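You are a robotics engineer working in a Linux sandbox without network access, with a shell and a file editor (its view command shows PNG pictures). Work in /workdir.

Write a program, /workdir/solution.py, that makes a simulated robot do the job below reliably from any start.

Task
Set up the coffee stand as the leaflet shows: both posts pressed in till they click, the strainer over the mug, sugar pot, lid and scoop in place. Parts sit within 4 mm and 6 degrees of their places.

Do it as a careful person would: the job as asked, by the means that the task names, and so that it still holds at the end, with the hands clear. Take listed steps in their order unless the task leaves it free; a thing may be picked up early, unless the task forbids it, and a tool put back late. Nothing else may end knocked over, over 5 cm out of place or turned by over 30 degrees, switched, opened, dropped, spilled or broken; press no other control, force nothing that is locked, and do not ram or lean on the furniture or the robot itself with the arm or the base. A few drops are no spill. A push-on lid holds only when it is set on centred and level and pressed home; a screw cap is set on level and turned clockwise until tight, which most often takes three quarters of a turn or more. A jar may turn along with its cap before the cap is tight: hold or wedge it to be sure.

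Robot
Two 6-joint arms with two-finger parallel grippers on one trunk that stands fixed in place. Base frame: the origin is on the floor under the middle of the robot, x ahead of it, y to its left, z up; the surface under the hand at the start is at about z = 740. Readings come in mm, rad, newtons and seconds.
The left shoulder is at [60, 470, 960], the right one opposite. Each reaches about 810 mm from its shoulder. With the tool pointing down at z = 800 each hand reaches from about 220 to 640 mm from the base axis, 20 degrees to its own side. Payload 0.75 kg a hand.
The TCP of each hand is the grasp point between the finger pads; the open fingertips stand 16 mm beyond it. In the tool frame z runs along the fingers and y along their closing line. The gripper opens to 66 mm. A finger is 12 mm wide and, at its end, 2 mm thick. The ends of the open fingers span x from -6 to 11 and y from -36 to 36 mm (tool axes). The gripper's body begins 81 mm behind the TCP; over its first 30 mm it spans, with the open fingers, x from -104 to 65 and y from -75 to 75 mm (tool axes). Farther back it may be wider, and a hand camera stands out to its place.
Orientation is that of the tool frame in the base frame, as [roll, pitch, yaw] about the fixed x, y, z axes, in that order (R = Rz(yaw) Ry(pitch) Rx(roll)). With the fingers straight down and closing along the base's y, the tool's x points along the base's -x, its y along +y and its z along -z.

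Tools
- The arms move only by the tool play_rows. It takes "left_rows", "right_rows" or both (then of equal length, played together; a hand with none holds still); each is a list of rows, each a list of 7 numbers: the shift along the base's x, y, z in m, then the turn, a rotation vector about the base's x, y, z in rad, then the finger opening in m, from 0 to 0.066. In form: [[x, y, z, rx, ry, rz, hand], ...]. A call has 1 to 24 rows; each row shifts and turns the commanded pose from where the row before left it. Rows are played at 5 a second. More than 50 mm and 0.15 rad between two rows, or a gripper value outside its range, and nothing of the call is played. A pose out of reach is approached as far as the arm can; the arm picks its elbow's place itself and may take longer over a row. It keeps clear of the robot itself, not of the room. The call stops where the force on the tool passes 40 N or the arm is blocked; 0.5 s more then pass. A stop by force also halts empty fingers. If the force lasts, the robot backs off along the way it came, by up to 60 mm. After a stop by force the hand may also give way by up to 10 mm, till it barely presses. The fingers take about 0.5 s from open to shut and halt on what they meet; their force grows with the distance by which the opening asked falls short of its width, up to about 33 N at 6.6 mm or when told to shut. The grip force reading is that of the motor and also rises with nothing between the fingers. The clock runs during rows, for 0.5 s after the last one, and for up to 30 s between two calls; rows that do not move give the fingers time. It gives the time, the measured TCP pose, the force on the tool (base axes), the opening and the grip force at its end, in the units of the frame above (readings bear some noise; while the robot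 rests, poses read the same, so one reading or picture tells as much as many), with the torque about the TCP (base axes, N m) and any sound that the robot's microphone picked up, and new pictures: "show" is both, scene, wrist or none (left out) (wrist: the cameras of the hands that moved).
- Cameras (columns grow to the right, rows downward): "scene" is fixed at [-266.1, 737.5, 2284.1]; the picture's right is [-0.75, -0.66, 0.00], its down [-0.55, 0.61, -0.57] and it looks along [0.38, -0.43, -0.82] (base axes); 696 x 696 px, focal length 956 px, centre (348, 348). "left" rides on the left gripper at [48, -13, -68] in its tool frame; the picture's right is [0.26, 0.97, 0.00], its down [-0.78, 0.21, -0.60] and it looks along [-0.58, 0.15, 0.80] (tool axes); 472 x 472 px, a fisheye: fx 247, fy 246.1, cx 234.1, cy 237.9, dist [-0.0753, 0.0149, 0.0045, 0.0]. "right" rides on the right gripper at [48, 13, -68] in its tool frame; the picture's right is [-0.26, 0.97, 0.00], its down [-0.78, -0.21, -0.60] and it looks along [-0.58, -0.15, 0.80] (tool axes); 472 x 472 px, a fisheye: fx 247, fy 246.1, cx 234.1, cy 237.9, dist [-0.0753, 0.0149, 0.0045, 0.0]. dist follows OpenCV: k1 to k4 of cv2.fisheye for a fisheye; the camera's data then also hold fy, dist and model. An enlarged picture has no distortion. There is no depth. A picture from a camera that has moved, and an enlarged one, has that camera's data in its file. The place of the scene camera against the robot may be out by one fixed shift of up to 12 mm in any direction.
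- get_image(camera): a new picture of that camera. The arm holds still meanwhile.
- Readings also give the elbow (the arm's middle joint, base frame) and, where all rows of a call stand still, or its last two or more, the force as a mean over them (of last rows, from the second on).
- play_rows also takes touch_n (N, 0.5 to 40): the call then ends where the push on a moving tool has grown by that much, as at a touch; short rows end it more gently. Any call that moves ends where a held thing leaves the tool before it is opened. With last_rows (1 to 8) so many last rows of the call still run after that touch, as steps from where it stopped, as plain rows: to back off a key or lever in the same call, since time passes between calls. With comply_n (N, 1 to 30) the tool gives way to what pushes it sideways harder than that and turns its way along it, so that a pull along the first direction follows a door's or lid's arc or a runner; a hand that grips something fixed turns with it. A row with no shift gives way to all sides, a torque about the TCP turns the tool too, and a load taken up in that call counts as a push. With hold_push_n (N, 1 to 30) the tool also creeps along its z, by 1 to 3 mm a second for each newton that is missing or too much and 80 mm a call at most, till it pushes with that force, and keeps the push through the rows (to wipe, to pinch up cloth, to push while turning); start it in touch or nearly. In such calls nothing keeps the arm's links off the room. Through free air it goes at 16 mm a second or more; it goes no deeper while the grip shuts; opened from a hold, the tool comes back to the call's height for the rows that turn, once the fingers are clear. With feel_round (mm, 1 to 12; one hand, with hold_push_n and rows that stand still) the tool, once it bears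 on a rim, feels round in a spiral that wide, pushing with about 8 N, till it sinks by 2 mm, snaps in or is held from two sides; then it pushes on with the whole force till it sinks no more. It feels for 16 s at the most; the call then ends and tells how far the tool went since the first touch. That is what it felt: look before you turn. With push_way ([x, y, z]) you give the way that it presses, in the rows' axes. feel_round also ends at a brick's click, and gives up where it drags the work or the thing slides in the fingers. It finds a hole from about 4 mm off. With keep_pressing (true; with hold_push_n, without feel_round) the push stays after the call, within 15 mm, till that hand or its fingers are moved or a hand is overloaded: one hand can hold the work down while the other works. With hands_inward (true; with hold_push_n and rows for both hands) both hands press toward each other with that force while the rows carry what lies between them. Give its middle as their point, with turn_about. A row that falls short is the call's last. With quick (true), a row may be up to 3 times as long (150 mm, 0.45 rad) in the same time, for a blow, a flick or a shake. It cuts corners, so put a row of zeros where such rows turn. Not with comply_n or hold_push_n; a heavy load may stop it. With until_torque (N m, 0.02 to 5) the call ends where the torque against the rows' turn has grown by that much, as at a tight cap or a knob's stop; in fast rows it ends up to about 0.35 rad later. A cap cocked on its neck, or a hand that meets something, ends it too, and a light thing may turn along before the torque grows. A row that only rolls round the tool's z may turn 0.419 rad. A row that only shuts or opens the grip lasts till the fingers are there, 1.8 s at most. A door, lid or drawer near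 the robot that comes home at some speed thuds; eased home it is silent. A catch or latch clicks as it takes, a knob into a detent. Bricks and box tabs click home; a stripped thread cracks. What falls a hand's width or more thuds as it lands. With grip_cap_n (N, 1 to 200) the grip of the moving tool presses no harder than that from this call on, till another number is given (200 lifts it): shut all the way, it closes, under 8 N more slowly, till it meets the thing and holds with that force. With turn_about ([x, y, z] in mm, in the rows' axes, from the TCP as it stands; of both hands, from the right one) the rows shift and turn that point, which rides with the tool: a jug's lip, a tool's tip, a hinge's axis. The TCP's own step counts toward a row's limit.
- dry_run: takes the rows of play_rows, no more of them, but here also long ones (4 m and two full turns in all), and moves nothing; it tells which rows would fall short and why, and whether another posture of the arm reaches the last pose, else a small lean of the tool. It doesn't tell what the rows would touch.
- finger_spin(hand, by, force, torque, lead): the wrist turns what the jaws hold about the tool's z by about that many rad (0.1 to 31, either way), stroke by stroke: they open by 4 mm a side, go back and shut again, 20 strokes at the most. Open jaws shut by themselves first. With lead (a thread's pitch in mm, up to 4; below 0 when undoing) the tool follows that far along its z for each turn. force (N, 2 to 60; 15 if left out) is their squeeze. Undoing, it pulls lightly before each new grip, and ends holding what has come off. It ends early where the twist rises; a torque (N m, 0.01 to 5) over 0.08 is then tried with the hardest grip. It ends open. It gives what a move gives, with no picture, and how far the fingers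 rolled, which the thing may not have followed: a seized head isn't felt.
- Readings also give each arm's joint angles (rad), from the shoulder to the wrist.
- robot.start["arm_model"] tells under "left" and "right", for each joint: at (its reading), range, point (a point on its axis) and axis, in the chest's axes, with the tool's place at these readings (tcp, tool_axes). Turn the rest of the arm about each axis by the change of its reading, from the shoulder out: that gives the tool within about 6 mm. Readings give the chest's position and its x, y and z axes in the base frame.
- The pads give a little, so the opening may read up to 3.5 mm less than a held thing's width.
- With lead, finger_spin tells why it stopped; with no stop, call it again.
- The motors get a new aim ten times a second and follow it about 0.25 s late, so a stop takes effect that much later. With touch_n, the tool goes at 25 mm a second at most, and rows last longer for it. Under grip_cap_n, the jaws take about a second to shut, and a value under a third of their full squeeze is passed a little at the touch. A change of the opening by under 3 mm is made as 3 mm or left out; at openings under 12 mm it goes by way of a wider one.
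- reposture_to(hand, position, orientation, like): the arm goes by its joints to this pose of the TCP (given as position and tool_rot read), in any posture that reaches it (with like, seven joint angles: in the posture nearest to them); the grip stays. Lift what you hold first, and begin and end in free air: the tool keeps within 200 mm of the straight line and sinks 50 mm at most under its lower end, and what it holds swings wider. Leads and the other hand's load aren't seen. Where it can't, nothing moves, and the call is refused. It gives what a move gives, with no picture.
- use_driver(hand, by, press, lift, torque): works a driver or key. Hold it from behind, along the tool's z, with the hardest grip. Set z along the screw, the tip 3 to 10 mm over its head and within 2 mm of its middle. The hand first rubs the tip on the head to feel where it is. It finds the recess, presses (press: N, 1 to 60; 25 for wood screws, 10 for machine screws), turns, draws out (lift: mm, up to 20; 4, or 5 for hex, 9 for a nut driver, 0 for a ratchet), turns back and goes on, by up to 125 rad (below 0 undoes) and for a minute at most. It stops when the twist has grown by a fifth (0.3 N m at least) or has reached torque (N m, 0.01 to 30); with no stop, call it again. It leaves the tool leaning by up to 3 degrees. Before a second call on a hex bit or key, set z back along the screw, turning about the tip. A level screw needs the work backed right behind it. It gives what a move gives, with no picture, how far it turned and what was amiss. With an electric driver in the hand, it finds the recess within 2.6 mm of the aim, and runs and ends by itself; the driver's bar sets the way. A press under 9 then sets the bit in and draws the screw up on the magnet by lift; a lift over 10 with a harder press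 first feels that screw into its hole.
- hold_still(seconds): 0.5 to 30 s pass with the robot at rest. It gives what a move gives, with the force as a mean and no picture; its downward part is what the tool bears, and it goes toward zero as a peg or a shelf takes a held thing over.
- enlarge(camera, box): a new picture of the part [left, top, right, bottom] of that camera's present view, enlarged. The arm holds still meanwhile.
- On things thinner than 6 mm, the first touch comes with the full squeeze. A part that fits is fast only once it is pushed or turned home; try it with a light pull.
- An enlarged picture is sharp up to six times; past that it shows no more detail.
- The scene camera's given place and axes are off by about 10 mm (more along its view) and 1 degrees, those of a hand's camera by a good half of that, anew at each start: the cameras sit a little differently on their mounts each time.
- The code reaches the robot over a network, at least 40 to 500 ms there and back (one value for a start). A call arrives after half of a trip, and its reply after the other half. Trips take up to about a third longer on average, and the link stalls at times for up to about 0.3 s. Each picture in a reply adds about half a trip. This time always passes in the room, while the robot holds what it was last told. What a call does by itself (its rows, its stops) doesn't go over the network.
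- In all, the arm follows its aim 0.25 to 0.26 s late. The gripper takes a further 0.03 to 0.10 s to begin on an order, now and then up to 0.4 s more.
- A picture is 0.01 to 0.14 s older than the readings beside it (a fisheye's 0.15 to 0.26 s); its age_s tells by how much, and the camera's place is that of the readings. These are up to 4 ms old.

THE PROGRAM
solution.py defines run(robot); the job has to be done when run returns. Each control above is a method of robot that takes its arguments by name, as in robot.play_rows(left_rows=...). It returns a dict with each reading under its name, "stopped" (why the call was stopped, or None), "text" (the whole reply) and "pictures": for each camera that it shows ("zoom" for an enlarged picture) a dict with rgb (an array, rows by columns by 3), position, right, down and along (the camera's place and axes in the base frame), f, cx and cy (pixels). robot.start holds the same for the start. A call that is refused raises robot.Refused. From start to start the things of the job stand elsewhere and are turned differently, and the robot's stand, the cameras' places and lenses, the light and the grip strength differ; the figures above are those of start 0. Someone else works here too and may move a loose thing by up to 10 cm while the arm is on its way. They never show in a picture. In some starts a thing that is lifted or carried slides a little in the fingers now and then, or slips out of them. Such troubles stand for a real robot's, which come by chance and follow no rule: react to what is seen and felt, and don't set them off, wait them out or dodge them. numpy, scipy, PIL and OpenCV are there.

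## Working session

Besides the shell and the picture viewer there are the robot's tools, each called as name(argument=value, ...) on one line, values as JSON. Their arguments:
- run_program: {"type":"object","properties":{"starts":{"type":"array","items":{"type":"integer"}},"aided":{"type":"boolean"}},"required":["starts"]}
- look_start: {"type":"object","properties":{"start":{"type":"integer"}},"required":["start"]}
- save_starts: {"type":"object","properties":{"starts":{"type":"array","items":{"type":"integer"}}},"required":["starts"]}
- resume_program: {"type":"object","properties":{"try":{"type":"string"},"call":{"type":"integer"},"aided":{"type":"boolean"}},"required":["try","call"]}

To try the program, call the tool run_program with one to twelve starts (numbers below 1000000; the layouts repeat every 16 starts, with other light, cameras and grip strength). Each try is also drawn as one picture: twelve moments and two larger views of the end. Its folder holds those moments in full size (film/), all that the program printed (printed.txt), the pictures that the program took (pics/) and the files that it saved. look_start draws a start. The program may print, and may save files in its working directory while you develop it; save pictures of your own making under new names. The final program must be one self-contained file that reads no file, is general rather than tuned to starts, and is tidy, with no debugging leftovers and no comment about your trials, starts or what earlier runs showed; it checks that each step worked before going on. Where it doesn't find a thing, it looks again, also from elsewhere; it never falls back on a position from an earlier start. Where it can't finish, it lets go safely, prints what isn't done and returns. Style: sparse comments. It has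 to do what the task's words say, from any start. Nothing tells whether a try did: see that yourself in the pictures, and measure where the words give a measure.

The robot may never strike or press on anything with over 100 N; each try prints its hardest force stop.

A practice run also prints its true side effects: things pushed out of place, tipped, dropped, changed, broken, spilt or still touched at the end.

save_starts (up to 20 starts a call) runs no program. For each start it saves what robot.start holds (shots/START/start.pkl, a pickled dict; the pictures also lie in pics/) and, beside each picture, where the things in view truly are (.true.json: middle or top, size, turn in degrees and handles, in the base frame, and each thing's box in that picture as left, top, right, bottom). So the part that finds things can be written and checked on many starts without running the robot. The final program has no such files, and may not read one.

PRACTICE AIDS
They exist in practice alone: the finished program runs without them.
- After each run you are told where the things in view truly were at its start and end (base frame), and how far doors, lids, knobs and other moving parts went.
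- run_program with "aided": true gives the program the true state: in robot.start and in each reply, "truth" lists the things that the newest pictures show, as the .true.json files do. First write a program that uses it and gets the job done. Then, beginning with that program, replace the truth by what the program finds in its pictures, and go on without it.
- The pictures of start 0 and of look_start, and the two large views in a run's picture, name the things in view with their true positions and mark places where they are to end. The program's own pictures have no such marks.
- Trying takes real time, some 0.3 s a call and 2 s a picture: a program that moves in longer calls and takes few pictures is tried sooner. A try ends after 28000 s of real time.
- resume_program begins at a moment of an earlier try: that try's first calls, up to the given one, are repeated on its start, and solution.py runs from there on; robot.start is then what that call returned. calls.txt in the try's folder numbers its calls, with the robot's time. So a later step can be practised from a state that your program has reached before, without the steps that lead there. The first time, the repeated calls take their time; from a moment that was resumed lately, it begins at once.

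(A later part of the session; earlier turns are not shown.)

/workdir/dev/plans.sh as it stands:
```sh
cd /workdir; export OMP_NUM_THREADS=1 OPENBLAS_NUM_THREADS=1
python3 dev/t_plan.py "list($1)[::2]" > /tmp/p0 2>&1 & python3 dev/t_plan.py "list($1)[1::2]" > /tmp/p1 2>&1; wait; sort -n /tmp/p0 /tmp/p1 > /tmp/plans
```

```bash
cd /workdir && sh dev/plans.sh "range(16)"; cut -c1-260 /tmp/plans | head -60
```

```text
0 8s 10  mug:1.5 L35 | pot:0.4 R28 | lid:0.1 R10 | scoo:7.3 L30t L35>62* | postb:0.0 L10 | posta:0.1 L10 | yoke:0.5 L26>20 | stra:0.3 R10 |
1 8s 7  mug:0.1 R10 | pot:0.3 R20 | lid:1.2 L35 | scoo:5.3 L12t L35>55 | postb:0.1 L10 | posta:0.0 L0 | yoke:0.1 L10 | stra:0.1 R10 |
2 9s 18  mug:0.9 L28 | pot:0.1 R10 | lid:0.1 R10 | scoo:13.7 L32*t R35>57* | posta:0.2 L20 | postb:0.2 L20 | yoke:0.2 L5 | stra:2.5 R45 |
3 7s 22  mug:1.0 R28 | pot:0.0 R0 | lid:5.9 R37*! | scoo:8.8 L22*t R20>70 | postb:0.2 L20 | posta:0.1 L10 | yoke:0.5 L19 | stra:5.6 R10be R46 |
4 3s 19  mug:6.6 R35*t L28 | pot:0.5 R28 | lid:0.5 R28 | scoo:4.2 R0t R41>49 | posta:0.7 L35 | postb:0.2 L20 | yoke:0.4 L20 | stra:5.4 R0be L46 |
5 34s 23  mug:1.2 L35 | pot:0.2 R20 | lid:0.2 R20 | scoo:15.7 L16!t L37>55ba R52* | postb:2.0 L46 | posta:0.4 L28 | yoke:1.3 L36 | stra:1.4 R43 |
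6 6s 15  mug:1.5 R41 | pot:1.6 L41 | lid:1.4 L41 | scoo:6.6 L28>62bl L35 | posta:0.7 L35 | postb:0.4 L28 | yoke:1.2 L28>35 | stra:2.0 R31 |
7 3s 18  mug:1.6 R41 | pot:0.3 L20 | lid:1.3 R35 | scoo:7.4 L22*t L37>55 | postb:0.4 L28 | posta:0.0 L10 | yoke:0.4 L5 | stra:6.1 R46yo L41 |
8 17s 26  mug:0.2 R20 | pot:2.2 R35 | lid:0.1 R10 | posta:7.5 L62 RAKE[-68.0, 68.0]bl scoo:8.4 L24*t R30>62 | postb:1.8 L46 | posta:0.4 L28 | yoke:0.9 L35>28 | stra:4.5 R0be R38 |
9 1s 10  mug:0.8 R28 | pot:0.6 R28 | lid:0.6 R35 | scoo:6.5 L41>68* | posta:0.8 L35 | postb:0.1 L10 | yoke:0.3 L20 | stra:0.5 R18 |
10 1s 10  mug:0.2 L10 | pot:0.4 L28 | lid:3.4 R0t L28 | scoo:2.6 L37>55 | posta:0.2 L20 | postb:0.0 L10 | yoke:0.4 L14>20 | stra:3.0 L40 |
11 2s 17  mug:0.0 L0 | pot:5.3 R20*t L0 | lid:3.2 R20t L0 | scoo:2.4 L37>55 | posta:0.1 L10 | postb:0.0 L10 | yoke:0.2 L10 | stra:5.8 R10be L48 |
12 9s 15  mug:0.2 R10 | pot:0.0 R10 | lid:0.1 R10 | posta:0.2 L20bl scoo:8.1 L35>55*ba R0 | postb:3.5 L62 | posta:0.5 L28 | yoke:1.1 L35 | stra:1.6 R38 |
13 11s 29  mug:1.1 L35 | pot:3.4 R10t L20 | lid:3.4 R0t L20 | scoo:15.6 L28>74*bl L0bl L41 | postb:0.3 L20 | posta:0.1 L10 | yoke:0.5 L19 | stra:4.6 R35be L35 |
14 5s 15  mug:2.3 L46 | pot:0.0 L10 | lid:3.1 R0t L10 | scoo:7.8 L41>60*ba L10 | postb:0.0 L10 | posta:0.1 L10 | yoke:0.3 L20 | stra:1.6 R38 |
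15 7s 15  mug:1.3 R41 | pot:0.1 R10 | lid:0.1 R10 | scoo:6.7 L30t R20>70 | posta:0.2 L20 | postb:0.2 L20 | yoke:0.9 L35 | stra:5.9 R48yo L10 |
```

```bash
cd /workdir && cat src/e_arm.py
```

```text
# ---------------------------------------------------------------- the arms

UPPER, CRANK, FORE, HAND = math.hypot(60, 300), math.atan2(60, 300), 300.0, 199.7
LOW = np.array([-2.9, -1.7, 0.42, -2.6, 0.25, -2.9])
HIGH = np.array([2.9, 1.17, 2.95, 2.6, 2.13, 2.9])
PARK = np.array([-0.1, -0.3, 1.6, 0, 1.84, 0])
SPRINGS = np.array([130, 265, 220, 100, 130, 100]) * 1000.0
OPEN = 66.0
METRES = np.array([1000, 1000, 1000, 1, 1, 1])
CAMERAS = {"left": pose(rotv([-0.5442, -0.4184, 1.2639]), (47.7, -12.7, -67.7)),
           "right": pose(rotv([-0.4485, -0.5823, 1.7589]), (47.6, 12.6, -68.0))}
FISHEYE = np.array([[247, 0, 234.1], [0, 246.1, 237.9], [0, 0, 1]]), np.array([-0.0753, 0.0149, 0.0045, 0])


class Setback(Exception):
    """A step did not go as planned."""


class Replan(Setback):
    """Things are not where the plan took them to be."""


class Lost(Setback):
    """A thing has gone from its place or from the hand."""

    def __init__(self, thing):
        super().__init__("the %s is not where it was" % thing.name)
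        self.thing = thing


def camera_of(picture):
    U, _, V = np.linalg.svd(np.array([picture["right"], picture["down"], picture["along"]]).T)
    return pose(U @ V, picture["position"])


class Arm:
    """One arm. Joint vectors are as the motors read them; tool_at and solve give and take true poses."""

    def __init__(self, robot, side):
        self.robot, self.side = robot, side
        self.sign = -1 if side == "left" else 1
        self.shoulder = np.array([60, -470.0 * self.sign, 960])
        self.offsets, self.camera, self.white = np.zeros(6), CAMERAS[side], np.ones(3)
        self.held, self.grip, self.width = None, OPEN, 0.0
        self.trim, self.way, self.bias = np.zeros((2, 6)), np.zeros(6), np.zeros(6)
        self.note(robot.start)
        self.set_aim(self.q + self.lag(self.q)[0])
        lens = inv(self.read) @ camera_of(robot.start["pictures"][side])
        self.lens = lens if norm(between(lens, self.camera)[:3]) > 2.2 else self.camera

    def frames(self, q):
        """The axes of the six joints, a point on each, and the tool's pose."""
        waist = rot_z(self.sign * q[0])
        elbow = self.shoulder + waist @ rot_y(q[1] + CRANK)[:, 2] * UPPER
        fore = waist @ rot_y(q[1] + q[2])
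        wrist = elbow + FORE * fore[:, 2]
        rolled = fore @ rot_z(self.sign * q[3])
        R = rolled @ rot_y(q[4]) @ rot_z(self.sign * q[5])
        axes = np.array([self.sign * Z, waist[:, 1], waist[:, 1], self.sign * fore[:, 2], rolled[:, 1], self.sign * R[:, 2]])
        return axes, np.array([self.shoulder, self.shoulder, elbow, wrist, wrist, wrist]), pose(R, wrist + HAND * R[:, 2])

    def forward(self, q):
        return self.frames(q)[2]

    def inverse(self, T):
        """Joint angles for one pose or many; NaN where the wrist cannot get there."""
        W = T[..., :3, 3] - HAND * T[..., :3, 2] - self.shoulder
        turn, out = np.arctan2(W[..., 1], W[..., 0]), np.hypot(W[..., 0], W[..., 1])
        far = np.hypot(out, W[..., 2])
        cos = (UPPER ** 2 + far ** 2 - FORE ** 2) / (2 * UPPER * far)
        upper = np.arctan2(out, W[..., 2]) - np.arccos(np.where(np.abs(cos) < 1, cos, np.nan))
        fore = np.arctan2(out - UPPER * np.sin(upper), W[..., 2] - UPPER * np.cos(upper))
        c, s, cf, sf = np.cos(turn), np.sin(turn), np.cos(fore), np.sin(fore)
        M = np.stack([c * cf, s * cf, -sf, -s, c, 0 * c, c * sf, s * sf, cf], -1).reshape(T[..., :3, :3].shape) @ T[..., :3, :3]
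        return np.stack([self.sign * turn, upper - CRANK, fore - upper + CRANK,
                         self.sign * np.arctan2(M[..., 1, 2], M[..., 0, 2]), np.arccos(np.clip(M[..., 2, 2], -1, 1)),
                         self.sign * np.arctan2(M[..., 2, 1], -M[..., 2, 0])], -1)

    def tool_at(self, q):
        return self.forward(q + self.offsets)

    def solve(self, T):
        return self.inverse(T) - self.offsets

    def jacobian(self, q, point):
        axes, origins, _ = self.frames(q + self.offsets)
        return np.vstack([np.cross(axes, point - origins).T, axes.T])

    @property
    def tool(self):
        return self.tool_at(self.q)

    def note(self, reply):
        side = self.side
        self.read = pose(Rotation.from_euler("xyz", reply[side + "_tool_rot"]).as_matrix(), reply[side + "_position"])
        self.q = self.inverse(nudged(self.read, self.bias))
        if np.isnan(self.q).any():
            self.q = np.delete(reply[side + "_joint angles"], 2)
        self.opening = max(0.0, float(reply[side + "_opening"]))
        self.force = np.array(reply.get(side + "_mean force", reply[side + "_contact_force"]), float)  # dbg
        if self.held and self.held.kind is POST and any(sound in str(reply.get("heard")) for sound in ("snap", "click")):
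            self.held.fast = True
        return reply

    def call(self, tool, **arguments):
        try:
            return getattr(self.robot, tool)(**arguments)
        except self.robot.Refused as refusal:
            raise Setback("the %s arm refused: %s" % (self.side, refusal)) from refusal

    def lag(self, q):
        """How far the aim leads a joint at rest under gravity, and the width of its friction to either side."""
        upper, fore, out = math.sin(q[1] + CRANK), math.sin(q[1] + q[2]), self.forward(np.r_[0, q[1:]])[0, 2]
        sag = [0, 2 - 17.5 * upper - 16.5 * fore - 1.6 * out, -1.5 - 3 * fore - 4.6 * out,
               8 * math.sin(q[3]) * math.sin(q[4]), -1 - 2 * out, 0]
        return np.array(sag) / 1000, np.array([2.3, 5.2 + 10.5 * upper + 7.7 * fore, 5.3, 2, 2.5, 2]) / 1000

    def lead(self, q, way):
        sag, friction = self.lag(q)
        up, down = self.trim
        return sag + way * friction + ((1 + way) * up + (1 - way) * down) / 2

    def set_aim(self, q):
        self.aim, self.command = q.copy(), self.forward(q)

    def row(self, T):
        """The row that takes the commanded pose to T."""
        step = np.round(between(self.command, T) / METRES, 4)
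        self.command = nudged(self.command, step * METRES)
        return [*step, self.grip / 1000]

    def send(self, aims, rest=0, **options):
        """Plays the aims, one to a row, and then some still rows."""
        if not np.isfinite(aims).all():
            raise Setback("the %s arm cannot reach that far" % self.side)
        rows = []
        for aim in aims:
            count, steps = 0, [np.full(6, np.inf)]
            while max(max(norm(s[:3]) / 49, norm(s[3:]) / 0.148) for s in steps) > 1:
                count += 1
                poses = [self.forward(q) for q in np.linspace(self.aim, aim, count + 1)]
                steps = [between(A, B) for A, B in zip(poses, poses[1:])]
            rows += [self.row(T) for T in poses[1:]]
            self.aim = aim
        rows += [[0, 0, 0, 0, 0, 0, self.grip / 1000]] * rest
        for first in range(0, len(rows), 24):
            reply = self.note(self.call("play_rows", **{self.side + "_rows": rows[first:first + 24]}, **options))
            stopped = reply["stopped"] or "out of reach" * ("out of reach" in reply["text"])
            if stopped:
                self.set_aim(self.q)
            if self.held and ("left the tool" in stopped or self.opening < 0.4 * self.width):
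                raise Lost(self.held)
            if stopped:
                return stopped
        return None

    def head(self, dq):
        """Notes which way each joint turns last."""
        self.way = np.where(np.abs(dq) > 0.0005, np.sign(dq), self.way)

    def follow(self, path, speed=40.0, rest=0, **options):
        """Goes along the joint path, easing in and out, with sag and friction made up for."""
        path = np.array([self.q] + list(path))
        if not np.isfinite(path).all():
            raise Setback("the %s arm cannot reach that far" % self.side)
        poses = [self.forward(q) for q in path]
        steps = [between(A, B) for A, B in zip(poses, poses[1:])]
        length = np.r_[0, np.cumsum([max(norm(s[:3]), 320 * norm(s[3:]), 1e-6) for s in steps])]
        count = math.ceil(length[-1] / speed)
        pace = np.minimum(1, 0.4 * np.minimum(np.arange(1, count + 3), np.arange(count + 2, 0, -1))) if count > 1 else [1]
        marks = np.r_[0, np.cumsum(pace)] / np.sum(pace) * length[-1]
        points = np.array([np.interp(marks, length, joint) for joint in path.T]).T
        aims = []
        for last, q in zip(points, points[1:]):
            self.head(q - last)
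            aims.append(q + self.lead(q, self.way))
        return self.send(aims, rest, **options)

    def learn(self, goal, rate):
        """Trims the lead by what a move in free air fell short."""
        share = np.where(np.outer([1, -1], self.way) < 0, [0.6, 0.6, 0.9, 1, 1, 1], 1)
        self.trim += share * np.clip(goal - self.q, -0.025, 0.025) * rate

    def go(self, path, speed=40.0, rest=2, **options):
        stopped = self.follow(path, speed, rest, **options)
        if stopped:
            raise Setback("the %s arm stopped: %s" % (self.side, stopped))
        self.learn(path[-1], 0.5 if rest > 1 else 0)

    def line(self, T, start=None, step=15.0):
        """Joints along the straight way to T."""
        start = self.tool if start is None else start
        d = between(start, T)
        count = math.ceil(max(norm(d[:3]) / step, norm(d[3:]) / 0.08, 1))
        return self.solve(np.array([nudged(start, d * k / count) for k in range(1, count + 1)]))

    def glide(self, T, speed=12.0, rest=3, **options):
        path = self.line(T)
        if not within(path).all():
            raise Setback("the %s arm cannot reach that far" % self.side)
        self.go(path, speed, rest, **options)

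    def inch(self, point, move, learn=0.7):
        """Shifts a point, given in the tool frame, by a short way. The wrist's joints stick, so they stay as they are."""
        dq = np.r_[np.linalg.solve(self.jacobian(self.q, apply(self.tool, point))[:3, :3], move), 0, 0, 0]
        goal = self.q + dq
        self.head(dq)
        if not self.send(np.linspace(self.q, goal, math.ceil(norm(move) / 3) + 1) + self.lead(goal, self.way), 3):
            self.learn(goal, learn)

    def settle(self, T, point=(0, 0, 0), near=0.7, tilt=0.015):
        """Brings the tool to T, and then the point, given in the tool frame, closer still."""
        for _ in range(3):
            miss = between(self.tool, T)
            if norm(miss[:3]) > 7 or norm(miss[3:]) > tilt:
                self.glide(T)
        for _ in range(3):
            miss = apply(T, point) - apply(self.tool, point)
            if norm(miss * [1, 1, 0.5]) > near:
                self.inch(point, miss)

    def close_in(self, T, point=(0, 0, 0), learn=0.0):
        """The last few millimetres to T. Nothing is to be learnt from a move that may end in a touch."""
        self.inch(point, apply(T, point) - apply(self.tool, point), learn)

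    def relax(self):
        """Takes the strain out of the joints, so that the hand stays where it is when it lets go."""
        self.send([self.q + self.lead(self.q, np.zeros(6))], 1)

    def press(self, T, point, force, rows=4, rest=2):
        """Aims past T by as much as the joints give when the point pushes with that force."""
        q = self.solve(T)
        give = self.jacobian(q, apply(T, point))[:3].T @ force / SPRINGS
        return self.send(np.linspace(self.aim, q + give + self.lead(q, np.sign(give)), rows + 1)[1:], rest)

    def resync(self, q):
        """Goes to q by its joints, which also makes the aim known exactly."""
        T = self.forward(q)
        self.note(self.call("reposture_to", hand=self.side, position=list(T[:3, 3]), like=list(np.insert(q, 2, 0)),
                            orientation=list(Rotation.from_matrix(T[:3, :3]).as_euler("xyz"))))
        self.set_aim(q)

    def set_grip(self, opening, rest=2, **options):
        self.grip = float(np.clip(opening, 0, OPEN))
        return self.send([], rest, **options)

    def shoot(self, points=None):
        """An enlarged picture that takes in the points, or a wide one."""
        low, high = (95, 45), (375, 285)
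        if points is not None:
            C = apply(inv(self.tool @ self.camera), points)
            C[:, 2] = np.maximum(C[:, 2], 0.35 * np.linalg.norm(C, axis=1))
            uv = cv2.fisheye.distortPoints((C[:, :2] / C[:, 2:])[None], *FISHEYE)[0]
            low = np.clip(uv.min(0), [85, 30], [330, 300])
            high = np.clip(uv.max(0), low + 60, [390, 360])
        picture = self.call("enlarge", camera=self.side, box=[int(v) for v in (*low, *high)])["pictures"]["zoom"]
        T = camera_of(picture) @ inv(self.lens)
        self.q, self.bias = self.inverse(T), between(self.read, T)
        return View(picture, self)


def within(q, margin=0.0):
    return ((q > LOW + margin) & (q < HIGH - margin)).all(-1)
```

```bash
cd /workdir && cat src/g_plan.py
```

```text
# ---------------------------------------------------------------- grips

LEANS = np.array([0, 10, 20, 28, 35, 41, 46, 51, -10, -20, -28, -35, -41, -46, -51]) * DEG
ALL_LEANS = np.r_[LEANS, np.array([62, 75, 90, 110, 130, -62, -75, -90, -110, -130]) * DEG]
HAND_CORNERS = np.vstack([list(itertools.product(*limits.T)) for limits in HAND_BOXES])
HAND_PROBES = np.array([(x, y, -72) for x in (-26, 26) for y in range(-77, 78, 22)] + [(x, y, -93) for y in (-24, 0, 24)
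                       for x in (-50, -72, -94, -116)] + [(x, y, -68) for x in (45, 67) for y in (-25, 0, 25)], np.float32)


class Grip:
    """The tool's pose in a part's frame, the width there, the opening to come with, and the way back till clear."""

    def __init__(self, G, width, opening, cost, standoff):
        self.G, self.width, self.opening, self.cost, self.standoff = G, width, opening, cost, standoff


def pinches(kind, centre, closing, down, width, depth, cost=0.0, leans=LEANS, spare=8.0, askew=0):
    """Grips across width whose fingertips reach depth past the centre, the tool leaning about the closing line.

    With askew there are also grips tipped sideways by that many degrees, which right the part as they shut."""
    grips, opening, centre = [], min(OPEN, width + 2 * spare), np.array(centre, float)
    for lean, flip in itertools.product(leans, (1, -1)):
        y, z = flip * closing, rotv(closing * lean) @ down
        reach = min(TIP, (depth - 5 * abs(math.sin(lean))) / max(math.cos(lean), 1e-3))
        G = pose(np.array([np.cross(y, z), y, z]).T, centre + z * (reach - TIP) - 2 * np.cross(y, z))
        P = apply(inv(G), kind.cloud)
        free = finger_gap(np.vstack([P, P + 12 * Z]), opening).min() > 2 and finger_gap(P, width).min() > -2.5
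        if reach > -1 and free and body_gap(P).min() > 8:
            lane = (np.abs(P[:, 0]) < 25) & (np.abs(P[:, 1]) < opening / 2 + 15)
            standoff = max(30.0, TIP + 14 - P[lane, 2].min())
            grips.append(Grip(G, width, opening, cost, standoff))
            for tip in (askew, -askew) if askew and abs(lean) < 0.85 else ():
                swing = pose(rotv(np.cross(closing, down) * tip * DEG), centre - 1.5 * down) @ pose(p=-centre)
                grips.append(Grip(swing @ G, width, opening, cost + 2.5, standoff))
    return grips


def around(degrees):
    return rot_z(degrees * DEG)[:, 0]


@functools.lru_cache(None)
def grips_of(kind, astray=False):
    pinch, sets = functools.partial(pinches, kind), []
    if kind is MUG:
        sets = [pinch(42 * Z, around(a), -Z, 55.5, 15, abs(a) / 150, ALL_LEANS) for a in range(-60, 61, 15)]
        sets += [pinch(26.6 * around(a) + 50 * Z, around(a), -Z, 3, 7, 2, spare=7) for a in range(-45, 226, 15)]
    elif kind is POT:
        sets = [pinch(33 * Z, X, -Z, 49, 14, 0, ALL_LEANS, askew=10), pinch((23.4, 0, 41), X, -Z, 2.5, 7, 2, spare=7)]
    elif kind is LID:
        sets = [pinch(21 * Z, X, -Z, 15.8, 6, 0, ALL_LEANS, 7, 14)]
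    elif kind is POST:
        sets = [pinch(z * Z, X, -Z, 17.2, 16, cost, ALL_LEANS) for z, cost in ((116, 0), (132, 0.3))]
        sets += [pinch(z * Z, X, Y, 17.2, 8, 0.8) for z in (80, 115)]
    elif kind is SCOOP:
        rolls = ((0, 5.2, 7), (12, 4.6, 5), (-12, 4.6, 5), (22, 3.7, 4.5), (-22, 3.7, 4.5), (32, 2.6, 4), (-32, 2.6, 4))
        sets = [pinch(z * Z, around(a + b), around(a + b + 90), 12, depth, abs(z - 45) / 60 + (a / 18) ** 2, spare=spare)
                for z in (12, 32, 45, 58) for a, depth, spare in rolls for b in (0, 180)]
        sets += [pinch(50 * Z, around(a + b), around(a + b + 90), 12, 7, 0.3, leans=np.array([0, 20, 35, 46, 56, -20, -35, -46, -56]) * DEG)
                 for a in range(45, 136, 15) for b in (0, 180)]
        sets += [pinch(89 * Z, X, -Z, 30, 12, 0.3, LEANS[np.abs(LEANS) < 0.75])]
        sets += [pinch(89 * Z, rot_y(a * DEG)[:, 0], side * Y, 30, 5.2, 1.5 + (side < 0), spare=7)
                 for a in (0, 20, -20, 40, -40, 55, -55) for side in (1, -1)]
    elif kind is YOKE:
        sets = [pinch(33.3 * around(a) + 6 * Z, around(a), -Z, 11.5, 4, 0.2 + abs(a - 90) / 60) for a in (90, 65, 115, 50, 130)]
        sets += [pinch((x, 0, 6), Y, -Z, 32, 4, (x - 50) / 50) for x in (54, 66)] + [pinch((51.8, 0, 6), X, -Z, 48.5, 4, 0.3)]
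    elif kind is STRAINER:
        sets = [pinch((0, -62, 5.3), rot_y(a * DEG)[:, 0], -rot_y(a * DEG)[:, 2], 11.9, 12, abs(a) / 40, ALL_LEANS)
                for a in (0, 15, -15, 30, -30, 45, -45)]
    return sum(sets, []) + (rescue_grips(kind) if astray else [])


def rescue_grips(kind):
    """Further grips, for a part that has fallen."""
    pinch, sets, leans = functools.partial(pinches, kind), [], np.r_[LEANS, 58 * DEG, -58 * DEG]
    if kind is MUG:
        sets = [pinch(14 * Z, around(a), Z, 55, 15, 1 + abs(a) / 150) for a in range(-45, 46, 15)]
    elif kind is POT:
        sets = [pinch(13 * Z, X, Z, 48.5, 14, 1)]
    elif kind is LID:
        sets = [pinch(6.9 * Z, X, -tipped(136), 50, 11, 1, leans)]
    elif kind is POST:
        sets = [pinch(z * Z, X, Y, 17.2, 4.5, 1.2 + abs(z - 95) / 40, spare=6) for z in (50, 75, 100, 132)]
    elif kind is SCOOP:
        sets = [pinch(z * Z, around(a), around(a + 90), 12, 4.5, 2, spare=5) for z in (20, 45) for a in range(0, 360, 20)]
    elif kind is STRAINER:
        sets = [pinch((0, -64, 5.3), rot_y(a * DEG)[:, 0], -rot_y(a * DEG)[:, 2], 11.9, 5, 1 + abs(math.sin(a * DEG)), leans, 6)
                for a in (0, 40, -40, 55, -55, 68, -68, 80, -80, 160, -160, 180)]
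    return sum(sets, [])


@functools.lru_cache(None)
def pin_grips():
    """Grips on a post's pin with the fingertips just over its shoulder."""
    return pinches(POST, (SHOULDER + 6) * Z, X, -Z, 9.8, 5, -1.5)


def symmetries(kind):
    count = kind.fold or 36
    return np.array([pose(rot_z(2 * PI * k / count)) for k in range(count)])


# ---------------------------------------------------------------- room to move

LEVELS = 0, 800, 825, 855, 890, 930, 970, 1010, 1060, 1120, 1180
DETOURS = 0, 0.15, -0.15, 0.3, -0.3, 0.5, -0.5


def headroom(tools, opening):
    """How high the fingertips and the rest of the hand stay over the table."""
    up, height = tools[..., 2, :3], tools[..., 2, 3] - TABLE_Z
    tips = np.minimum(7.9 * up[..., 0], -2.2 * up[..., 0]) - np.abs(up[..., 1]) * (opening / 2 + 1) + TIP * up[..., 2]
    return height + tips, height + (up @ HAND_CORNERS.T).min(-1)


def strain(arm, tools):
    """What these tool poses cost the arm; inf where it cannot work."""
    q = arm.solve(tools)
    cost = ((np.maximum(1.05 - q[..., 2], 0) / 0.36) ** 2 + 0.15 * q[..., 3] ** 2 + 1.6 * (1 + tools[..., 2, 2])
            + (np.maximum(0.75 - q[..., 4], 0) / 0.4) ** 2 + (np.maximum(np.abs(q[..., 5]) - 2.2, 0) / 0.6) ** 2
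            + (np.maximum(q[..., 4] - 1.85, 0) / 0.3) ** 2)
    return np.where(within(q, np.array([0.1, 0.05, 0.14, 0.2, 0.07, 0.17])), cost, np.inf)


class Room:
    """The obstacles as points."""

    def __init__(self, points):
        self.points, self.tree = points, cKDTree(points)

    def heights(self):
        heights = np.full((256, 400), TABLE_Z - 9, np.float32)
        np.maximum.at(heights, self.cells(self.points), self.points[:, 2])
        return cv2.dilate(heights, cv2.getStructuringElement(cv2.MORPH_CROSS, (3, 3)))

    @staticmethod
    def cells(P):
        return np.clip(P[..., 0] / 4, 0, 255).astype(int), np.clip(P[..., 1] / 4 + 200, 0, 399).astype(int)

    def blocked(self, tools):
        """A quick test of many tool poses for those whose hand is plainly in something."""
        P = HAND_PROBES @ tools[:, :3, :3].transpose(0, 2, 1) + tools[:, None, :3, 3]
        return (P[..., 2] < self.heights[self.cells(P)] + 6).any(1)

    def hand_gap(self, arm, q, opening):
        """The least room left around the fingers and, with an allowance, around the hand and forearm."""
        _, joints, T = arm.frames(q + arm.offsets)
        P = apply(inv(T), self.points[self.tree.query_ball_point(apply(T, -90 * Z), 175)])
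        gap = min(40.0, finger_gap(P, opening).min(), body_gap(P).min() - 7) if len(P) else 40.0
        forearm = np.linspace(joints[2], joints[3], 10)
        return min(gap, self.tree.query(forearm, distance_upper_bound=100)[0].min() - 38)

    def gap(self, arm, q, opening, load=None):
        """The same in travel, where the table and the load count too."""
        T = arm.tool_at(q)
        gap = min(self.hand_gap(arm, q, opening), *headroom(T, opening))
        if load is not None:
            P = apply(T, load)
            gap = min(gap, self.tree.query(P, distance_upper_bound=40)[0].min(), P[:, 2].min() - TABLE_Z)
        return gap


def find_way(world, arm, goal):
    """The lowest free joint path to goal: up, across and down. A load goes round things rather than over, and stays upright."""
    room, held = world.room(), arm.held
    load = apply(held.T, held.kind.cloud[::len(held.kind.cloud) // 250 + 1]) if held else None
    opening = arm.opening if held else max(arm.opening, arm.grip)
    A, B = arm.tool, arm.tool_at(goal)
    count = math.ceil(max(np.abs(goal - arm.q) * [600, 600, 500, 200, 200, 130]) / 16) + 2
    joints = np.linspace(arm.q, goal, count)
    across = np.array([arm.tool_at(q) for q in joints])
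    wrists = across[:, :3, 3] - HAND * across[:, :3, 2]
    upright = held and max(tilt_of(A @ held.T), tilt_of(B @ held.T)) < 0.3
    if upright:
        ups = np.linspace((A @ held.T)[:3, 2], (B @ held.T)[:3, 2], count)
        across = np.array([pose(turn_between((T @ held.T)[:3, 2], unit(up)) @ T[:3, :3]) for T, up in zip(across, ups)])
    ends = [room.gap(arm, q, opening, load) for q in (arm.q, goal)]
    bow = np.outer(np.sin(np.linspace(0, PI, count)), np.cross(Z, B[:3, 3] - A[:3, 3]))
    best = (-np.inf, None)
    for level, detour in itertools.product(LEVELS, DETOURS if held and norm(bow[count // 2]) > 80 else (0,)):
        heights = np.linspace(max(A[2, 3], level), max(B[2, 3], level), count)
        if level and level < min(A[2, 3], B[2, 3]):
            continue
        up, down = np.arange(A[2, 3], heights[0] - 1, 15), np.arange(B[2, 3], heights[-1] - 1, 15)[::-1]
        k = np.r_[[0] * len(up), np.arange(count), [count - 1] * len(down)].astype(int)
        T, W = across[k], wrists[k] + detour * bow[k] - arm.shoulder
        W[:, 2] = np.r_[up, heights, down] - HAND * T[:, 2, 2] - arm.shoulder[2]
        W[:, :2] *= np.minimum(1, np.sqrt(np.maximum(599 ** 2 - W[:, 2] ** 2, 1)) / np.hypot(W[:, 0], W[:, 1]))[:, None]
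        T[:, :3, 3] = arm.shoulder + W + HAND * T[:, :3, 2]
        path = arm.solve(T)
        path[:, 3:] = joints[k, 3:] + wrap(path[:, 3:] - joints[k, 3:])
        path = np.clip(path, np.minimum(LOW, arm.q), np.maximum(HIGH, arm.q))
        if np.isnan(path).any() or np.abs(np.diff(path, axis=0)).max() > 0.6:
            continue
        gaps = np.array([room.gap(arm, q, opening, load) for q in path])
        first, last = len(up), len(up) + count - 1
        run = np.arange(len(path)) * min(5.0, 0.3 * (norm(B[:3, 3] - A[:3, 3]) + 100 * norm(between(A, B)[3:])) / count)
        need = np.minimum(20, np.minimum(min(gaps[first], 20) + run - run[first], min(gaps[last], 20) + run[last] - run)) - 3
        need[:first + 1], need[last:] = min(ends[0], 9) - 3, min(ends[1], 9) - 3
        spare = (gaps - need).min()
        if spare >= 0:
            return path[1:]
        if spare > best[0] and gaps[first + 1:last].min(initial=9) > 4:
            best = spare, path[1:]
    if best[0] < -9:
        raise Setback("no free way for the %s arm" % arm.side)
    return best[1]


# ---------------------------------------------------------------- routes

REGRIP = 3.0


class Spot:
    """A place for a part, given in its support's frame; depth is how far the part sinks into it."""

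    def __init__(self, seat, support=None, depth=0.0, toll=0.0, clicks=False, rest=None):
        self.seat, self.support, self.depth, self.toll, self.clicks, self.rest = seat, support, depth, toll, clicks, rest

    @property
    def T(self):
        return self.support.T @ self.seat if self.support else self.seat

    @property
    def lift(self):
        return self.depth + (14 if self.depth else 24)

    @property
    def play(self):
        return 0.3 if self.clicks else 1.5

    @property
    def exit(self):
        return self.lift * Z

    @property
    def guides(self):
        """The things by which the spot is aimed at."""
        return [thing for thing in (self.support.support, self.support) if thing] if self.support else []

    def turns(self, toll):
        return [Spot(self.seat @ pose(rot_z(a * DEG)), self.support, self.depth, toll) for a in range(15, 360, 15)]

    def settled(self, T):
        """Where a part at about T comes to rest here: level and at the spot's height."""
        T = inv(self.T) @ T
        return self.T @ flat_pose(*np.clip(T[:2, 3], -self.play, self.play), 0, yaw_of(T))

    def holds(self, thing, mm=3.5, degrees=5.5):
        if thing.holder or any(known.T is None for known in (thing, *self.guides)):
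            return False
        T, fold = inv(self.T) @ thing.T, thing.kind.fold
        twist = abs(wrap(yaw_of(T) * fold)) / max(1, fold)
        return norm(T[:3, 3]) < mm and tilt_of(T) < 5 * DEG and twist < degrees * DEG


class Bridge(Spot):
    """The yoke's place, on the shoulders of the two posts as they stand."""

    def __init__(self, base, posts):
        super().__init__(np.eye(4), base, 14.0)
        self.posts = posts

    @property
    def T(self):
        a, b = (apply(post.T, (SHOULDER + 8) * Z) for post in self.posts)
        return flat_pose(*((a + b) / 2 - 8 * Z), math.atan2(b[1] - a[1], b[0] - a[0]))

    @property
    def guides(self):
        return [self.support] + self.posts


class Cradle(Spot):
    """The strainer's place: in the yoke's ring, facing the same way as the base."""

    def __init__(self, base, yoke):
        super().__init__(pose(p=YOKE_TOP * Z), yoke, SOCK)
        self.base = base

    @property
    def T(self):
        return flat_pose(*super().T[:3, 3], yaw_of(self.base.T))

    @property
    def guides(self):
        return [self.base, self.support]


class Stroke(Spot):
    """A place behind a thing for the foot of a held post, which from there draws the thing along by pull."""

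    def __init__(self, thing, foot, pull, toll):
        super().__init__(inv(thing.T) @ pose(p=foot), thing, toll=toll)
        self.pull = pull

    @property
    def T(self):
        return pose(p=(*super().T[:2, 3], TABLE_Z + 3.5))

    @property
    def exit(self):
        return self.pull


def strokes(world, thing):
    """Ways to rake a thing to where a hand can take it."""
    room, cloud, grips = world.room(thing), thing.cloud, grips_of(thing.kind, thing.astray)
    ground, centre, pulls = cKDTree(room.points[:, :2]), cloud.mean(0), []
    for way in map(around, range(0, 360, 15)):
        lane = cloud[np.abs((cloud - centre) @ np.cross(Z, way)) < 12]
        foot = centre + way * (((lane - centre) @ way).min() - 17)
        askew = thing.kind in (SCOOP, POST) and abs(way @ thing.T[:3, 2]) > 0.45
        for length in range(15, 130, 15):
            swept = np.vstack([cloud + way * length, foot - 8 * way, foot + way * length])
            if askew or ground.query(swept[:, :2])[0].min() < 12:
                break
            pulls.append((foot, way, length))
    if not pulls:
        return []
    spots = [Spot(shifted(thing.T, way * length)) for _, way, length in pulls]
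    tools = np.array([s.T for s in spots])[:, None, None] @ symmetries(thing.kind)[:, None] @ np.array([g.G for g in grips])
    costs = grip_costs(world, room, spots, tools, grips).min((0, 2, 3))
    return [Stroke(thing, foot, way * (length + 6), max(costs[k - 1:k + 1]) + length / 40)
            for k, (foot, way, length) in enumerate(pulls) if length > 15 and np.isfinite(costs[k - 1:k + 1]).all()]


def table_spots(world, thing, room, rests):
    """Free places on the table, at several yaws, where the thing can be left in one of these ways."""
    kind = thing.kind
    if not rests:
        return []
    grid = np.array(list(itertools.product(range(270, 640, 25), range(-330, 440, 25))), float)
    free = cKDTree(room.points[:, :2]).query(grid)[0] - norm(np.ptp(kind.hull @ rests[0][:2, :3].T, axis=0)) / 2.3
    reach = np.array([np.linalg.norm(grid - arm.shoulder[:2], axis=1) for arm in world.arms])
    merit = np.where(free > 18, np.minimum(free, 60), -np.inf)
    places = []
    for far in (reach.max(0), reach.max(0), reach.max(0), np.maximum(reach[0], 430), np.maximum(reach[1], 430)):
        score = merit - 0.5 * far - 0.05 * np.linalg.norm(grid - thing.middle[:2], axis=1)
        if np.isfinite(score.max()):
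            places.append(grid[score.argmax()])
            merit[np.linalg.norm(grid - places[-1], axis=1) < 80] = -np.inf
    spots = []
    for place, rest in itertools.product(places[::len(rests) // 8 + 1], rests):
        upset = not any(rest is proper for proper in kind.rests)
        for yaw in kind.yaws(rest, 30):
            T = flat_pose(*place, 0, yaw) @ rest
            T = shifted(T, np.r_[place - apply(T, kind.mid)[:2], 0])
            spots.append(Spot(T, toll=2.0 * upset, rest=None if upset else rest))
    return spots


def grip_costs(world, room, spots, tools, grips, held=False):
    """For each arm, spot, symmetry and grip: the cost of coming, gripping and lifting there.

    If the thing is held, that is the last grip, and may be opened a little over the table."""
    width, standoff, price = np.array([((g.opening + g.width) / 2, g.standoff, g.cost) for g in grips]).T
    tips, body = headroom(tools, width)
    if held:
        short = np.clip(-tips[..., -1], 0, 9)
        tips[..., -1] += short
        body[..., -1] += short
    cost = np.full((2, *tips.shape), np.inf, np.float32)
    n, s, k = np.nonzero((tips > -1) & (body > 11) & (tools[..., 2, 2] < 0.1))
    poses = np.repeat(tools[None, n, s, k], 3, 0)
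    poses[1, :, :3, 3] -= poses[1, :, :3, 2] * standoff[k, None]
    poses[2, :, :3, 3] += np.array([spot.exit for spot in spots])[n]
    for a, arm in enumerate(world.arms):
        i = np.flatnonzero(np.linalg.norm(poses[0, :, :3, 3] - HAND * poses[0, :, :3, 2] - arm.shoulder, axis=1) < 600)
        i = i[~room.blocked(poses[0, i]) & ~room.blocked(poses[1, i])]
        cost[a, n[i], s[i], k[i]] = strain(arm, poses[:, i]).max(0)
    return cost + (price / 2 + 0.06 * np.maximum(22 - body, 0)).astype(np.float32)


class Leg:
    """One carry: an arm takes a part at the tool pose pick and leaves it at spot, with the tool at drop.

    The cost and the stances (arm, joints, opening) are those of the whole route that it begins."""

    def __init__(self, arm, grip, pick, spot, drop, cost, stances):
        self.arm, self.grip, self.pick, self.spot, self.drop = arm, grip, pick, spot, drop
        self.cost, self.stances = cost, stances

    def passes(self, points):
        room = Room(points)
        return all(room.hand_gap(*stance) > 6 for stance in self.stances)


def find_route(world, room, thing, goals, stops, shunned, grips=None, least_gap=2.5):
    """The first leg of the cheapest chain of carries that brings the thing to a goal, with new grips at stops."""
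    grips = list(grips or grips_of(thing.kind, thing.astray))
    count = len(grips)
    if thing.holder:
        grips.append(Grip(inv(thing.T), thing.grip.width, thing.grip.opening, 0, thing.grip.standoff))
    spots = [Spot(thing.pose, None, thing.depth)] + goals + stops
    tools = np.array([s.T for s in spots])[:, None, None] @ symmetries(thing.kind)[:, None] @ np.array([g.G for g in grips])
    cost = grip_costs(world, room, spots, tools, grips, bool(thing.holder))
    for arm, T in shunned:
        cost[world.arms.index(arm)] += 3 * (np.abs(tools - T) < [0.2, 0.2, 0.2, 25]).all((-1, -2))
    checked = {}
    if thing.holder:
        held = world.arms.index(thing.holder), 0, 0, count
        cost[:, 0] = np.inf
        cost[held], checked[held] = 0, []
    least, tolls = cost.min(2), np.array([s.toll for s in spots], np.float32)
    used = np.flatnonzero(np.isfinite(least).sum(1).max(0) > 1)
    fresh = np.where(used == count, np.inf, 0).astype(np.float32)
    for _ in range(600 if len(used) else 0):
        table = least[:, :, used]
        values = [np.where((np.arange(len(spots)) - 1) % len(spots) < len(goals), tolls, np.inf)]
        for _ in range(3 if stops else 0):
            onward = (table + values[-1][:, None]).min(1, keepdims=True) + fresh
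            values.append(np.minimum(values[-1], (table + onward).min((0, 2)) + tolls + REGRIP))
            values[-1][0] = np.inf
        chain, node, total = [], 0, None
        while not 0 < node <= len(goals):
            arrive = table + values.pop()[:, None]
            options = table[:, node] + arrive.min(1) + (fresh if node else 0)
            a, k = np.unravel_index(options.argmin(), options.shape)
            if not np.isfinite(options[a, k]):
                return None
            total, after = total or float(options[a, k]), arrive[a, :, k].argmin()
            chain += [(a, n, cost[a, n, :, used[k]].argmin(), used[k]) for n in (node, after)]
            node = after
        if all(index in checked for index in chain):
            start, end = chain[:2]
            leg = Leg(world.arms[start[0]], grips[start[3]], tools[start[1:]], spots[end[1]], tools[end[1:]], total,
                      sum((checked[index] for index in chain), []))
            leg.gap = least_gap  # dbg
            return leg
        for index in set(chain) - set(checked):
            a, n, _, k = index
            arm, T, grip = world.arms[a], tools[index[1:]], grips[k]
            poses = [shifted(T, -T[:3, 2] * grip.standoff * part) for part in (0, 0.5, 1)] + [shifted(T, spots[n].exit)]
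            checked[index] = [(arm, q, grip.opening) for q in arm.solve(np.array(poses))]
            gap = min(room.hand_gap(*stance) for stance in checked[index])
            cost[index] += 0.15 * max(12 - gap, 0) if gap > least_gap else np.inf
            least[a, n, k] = cost[a, n, :, k].min()
    return None
```

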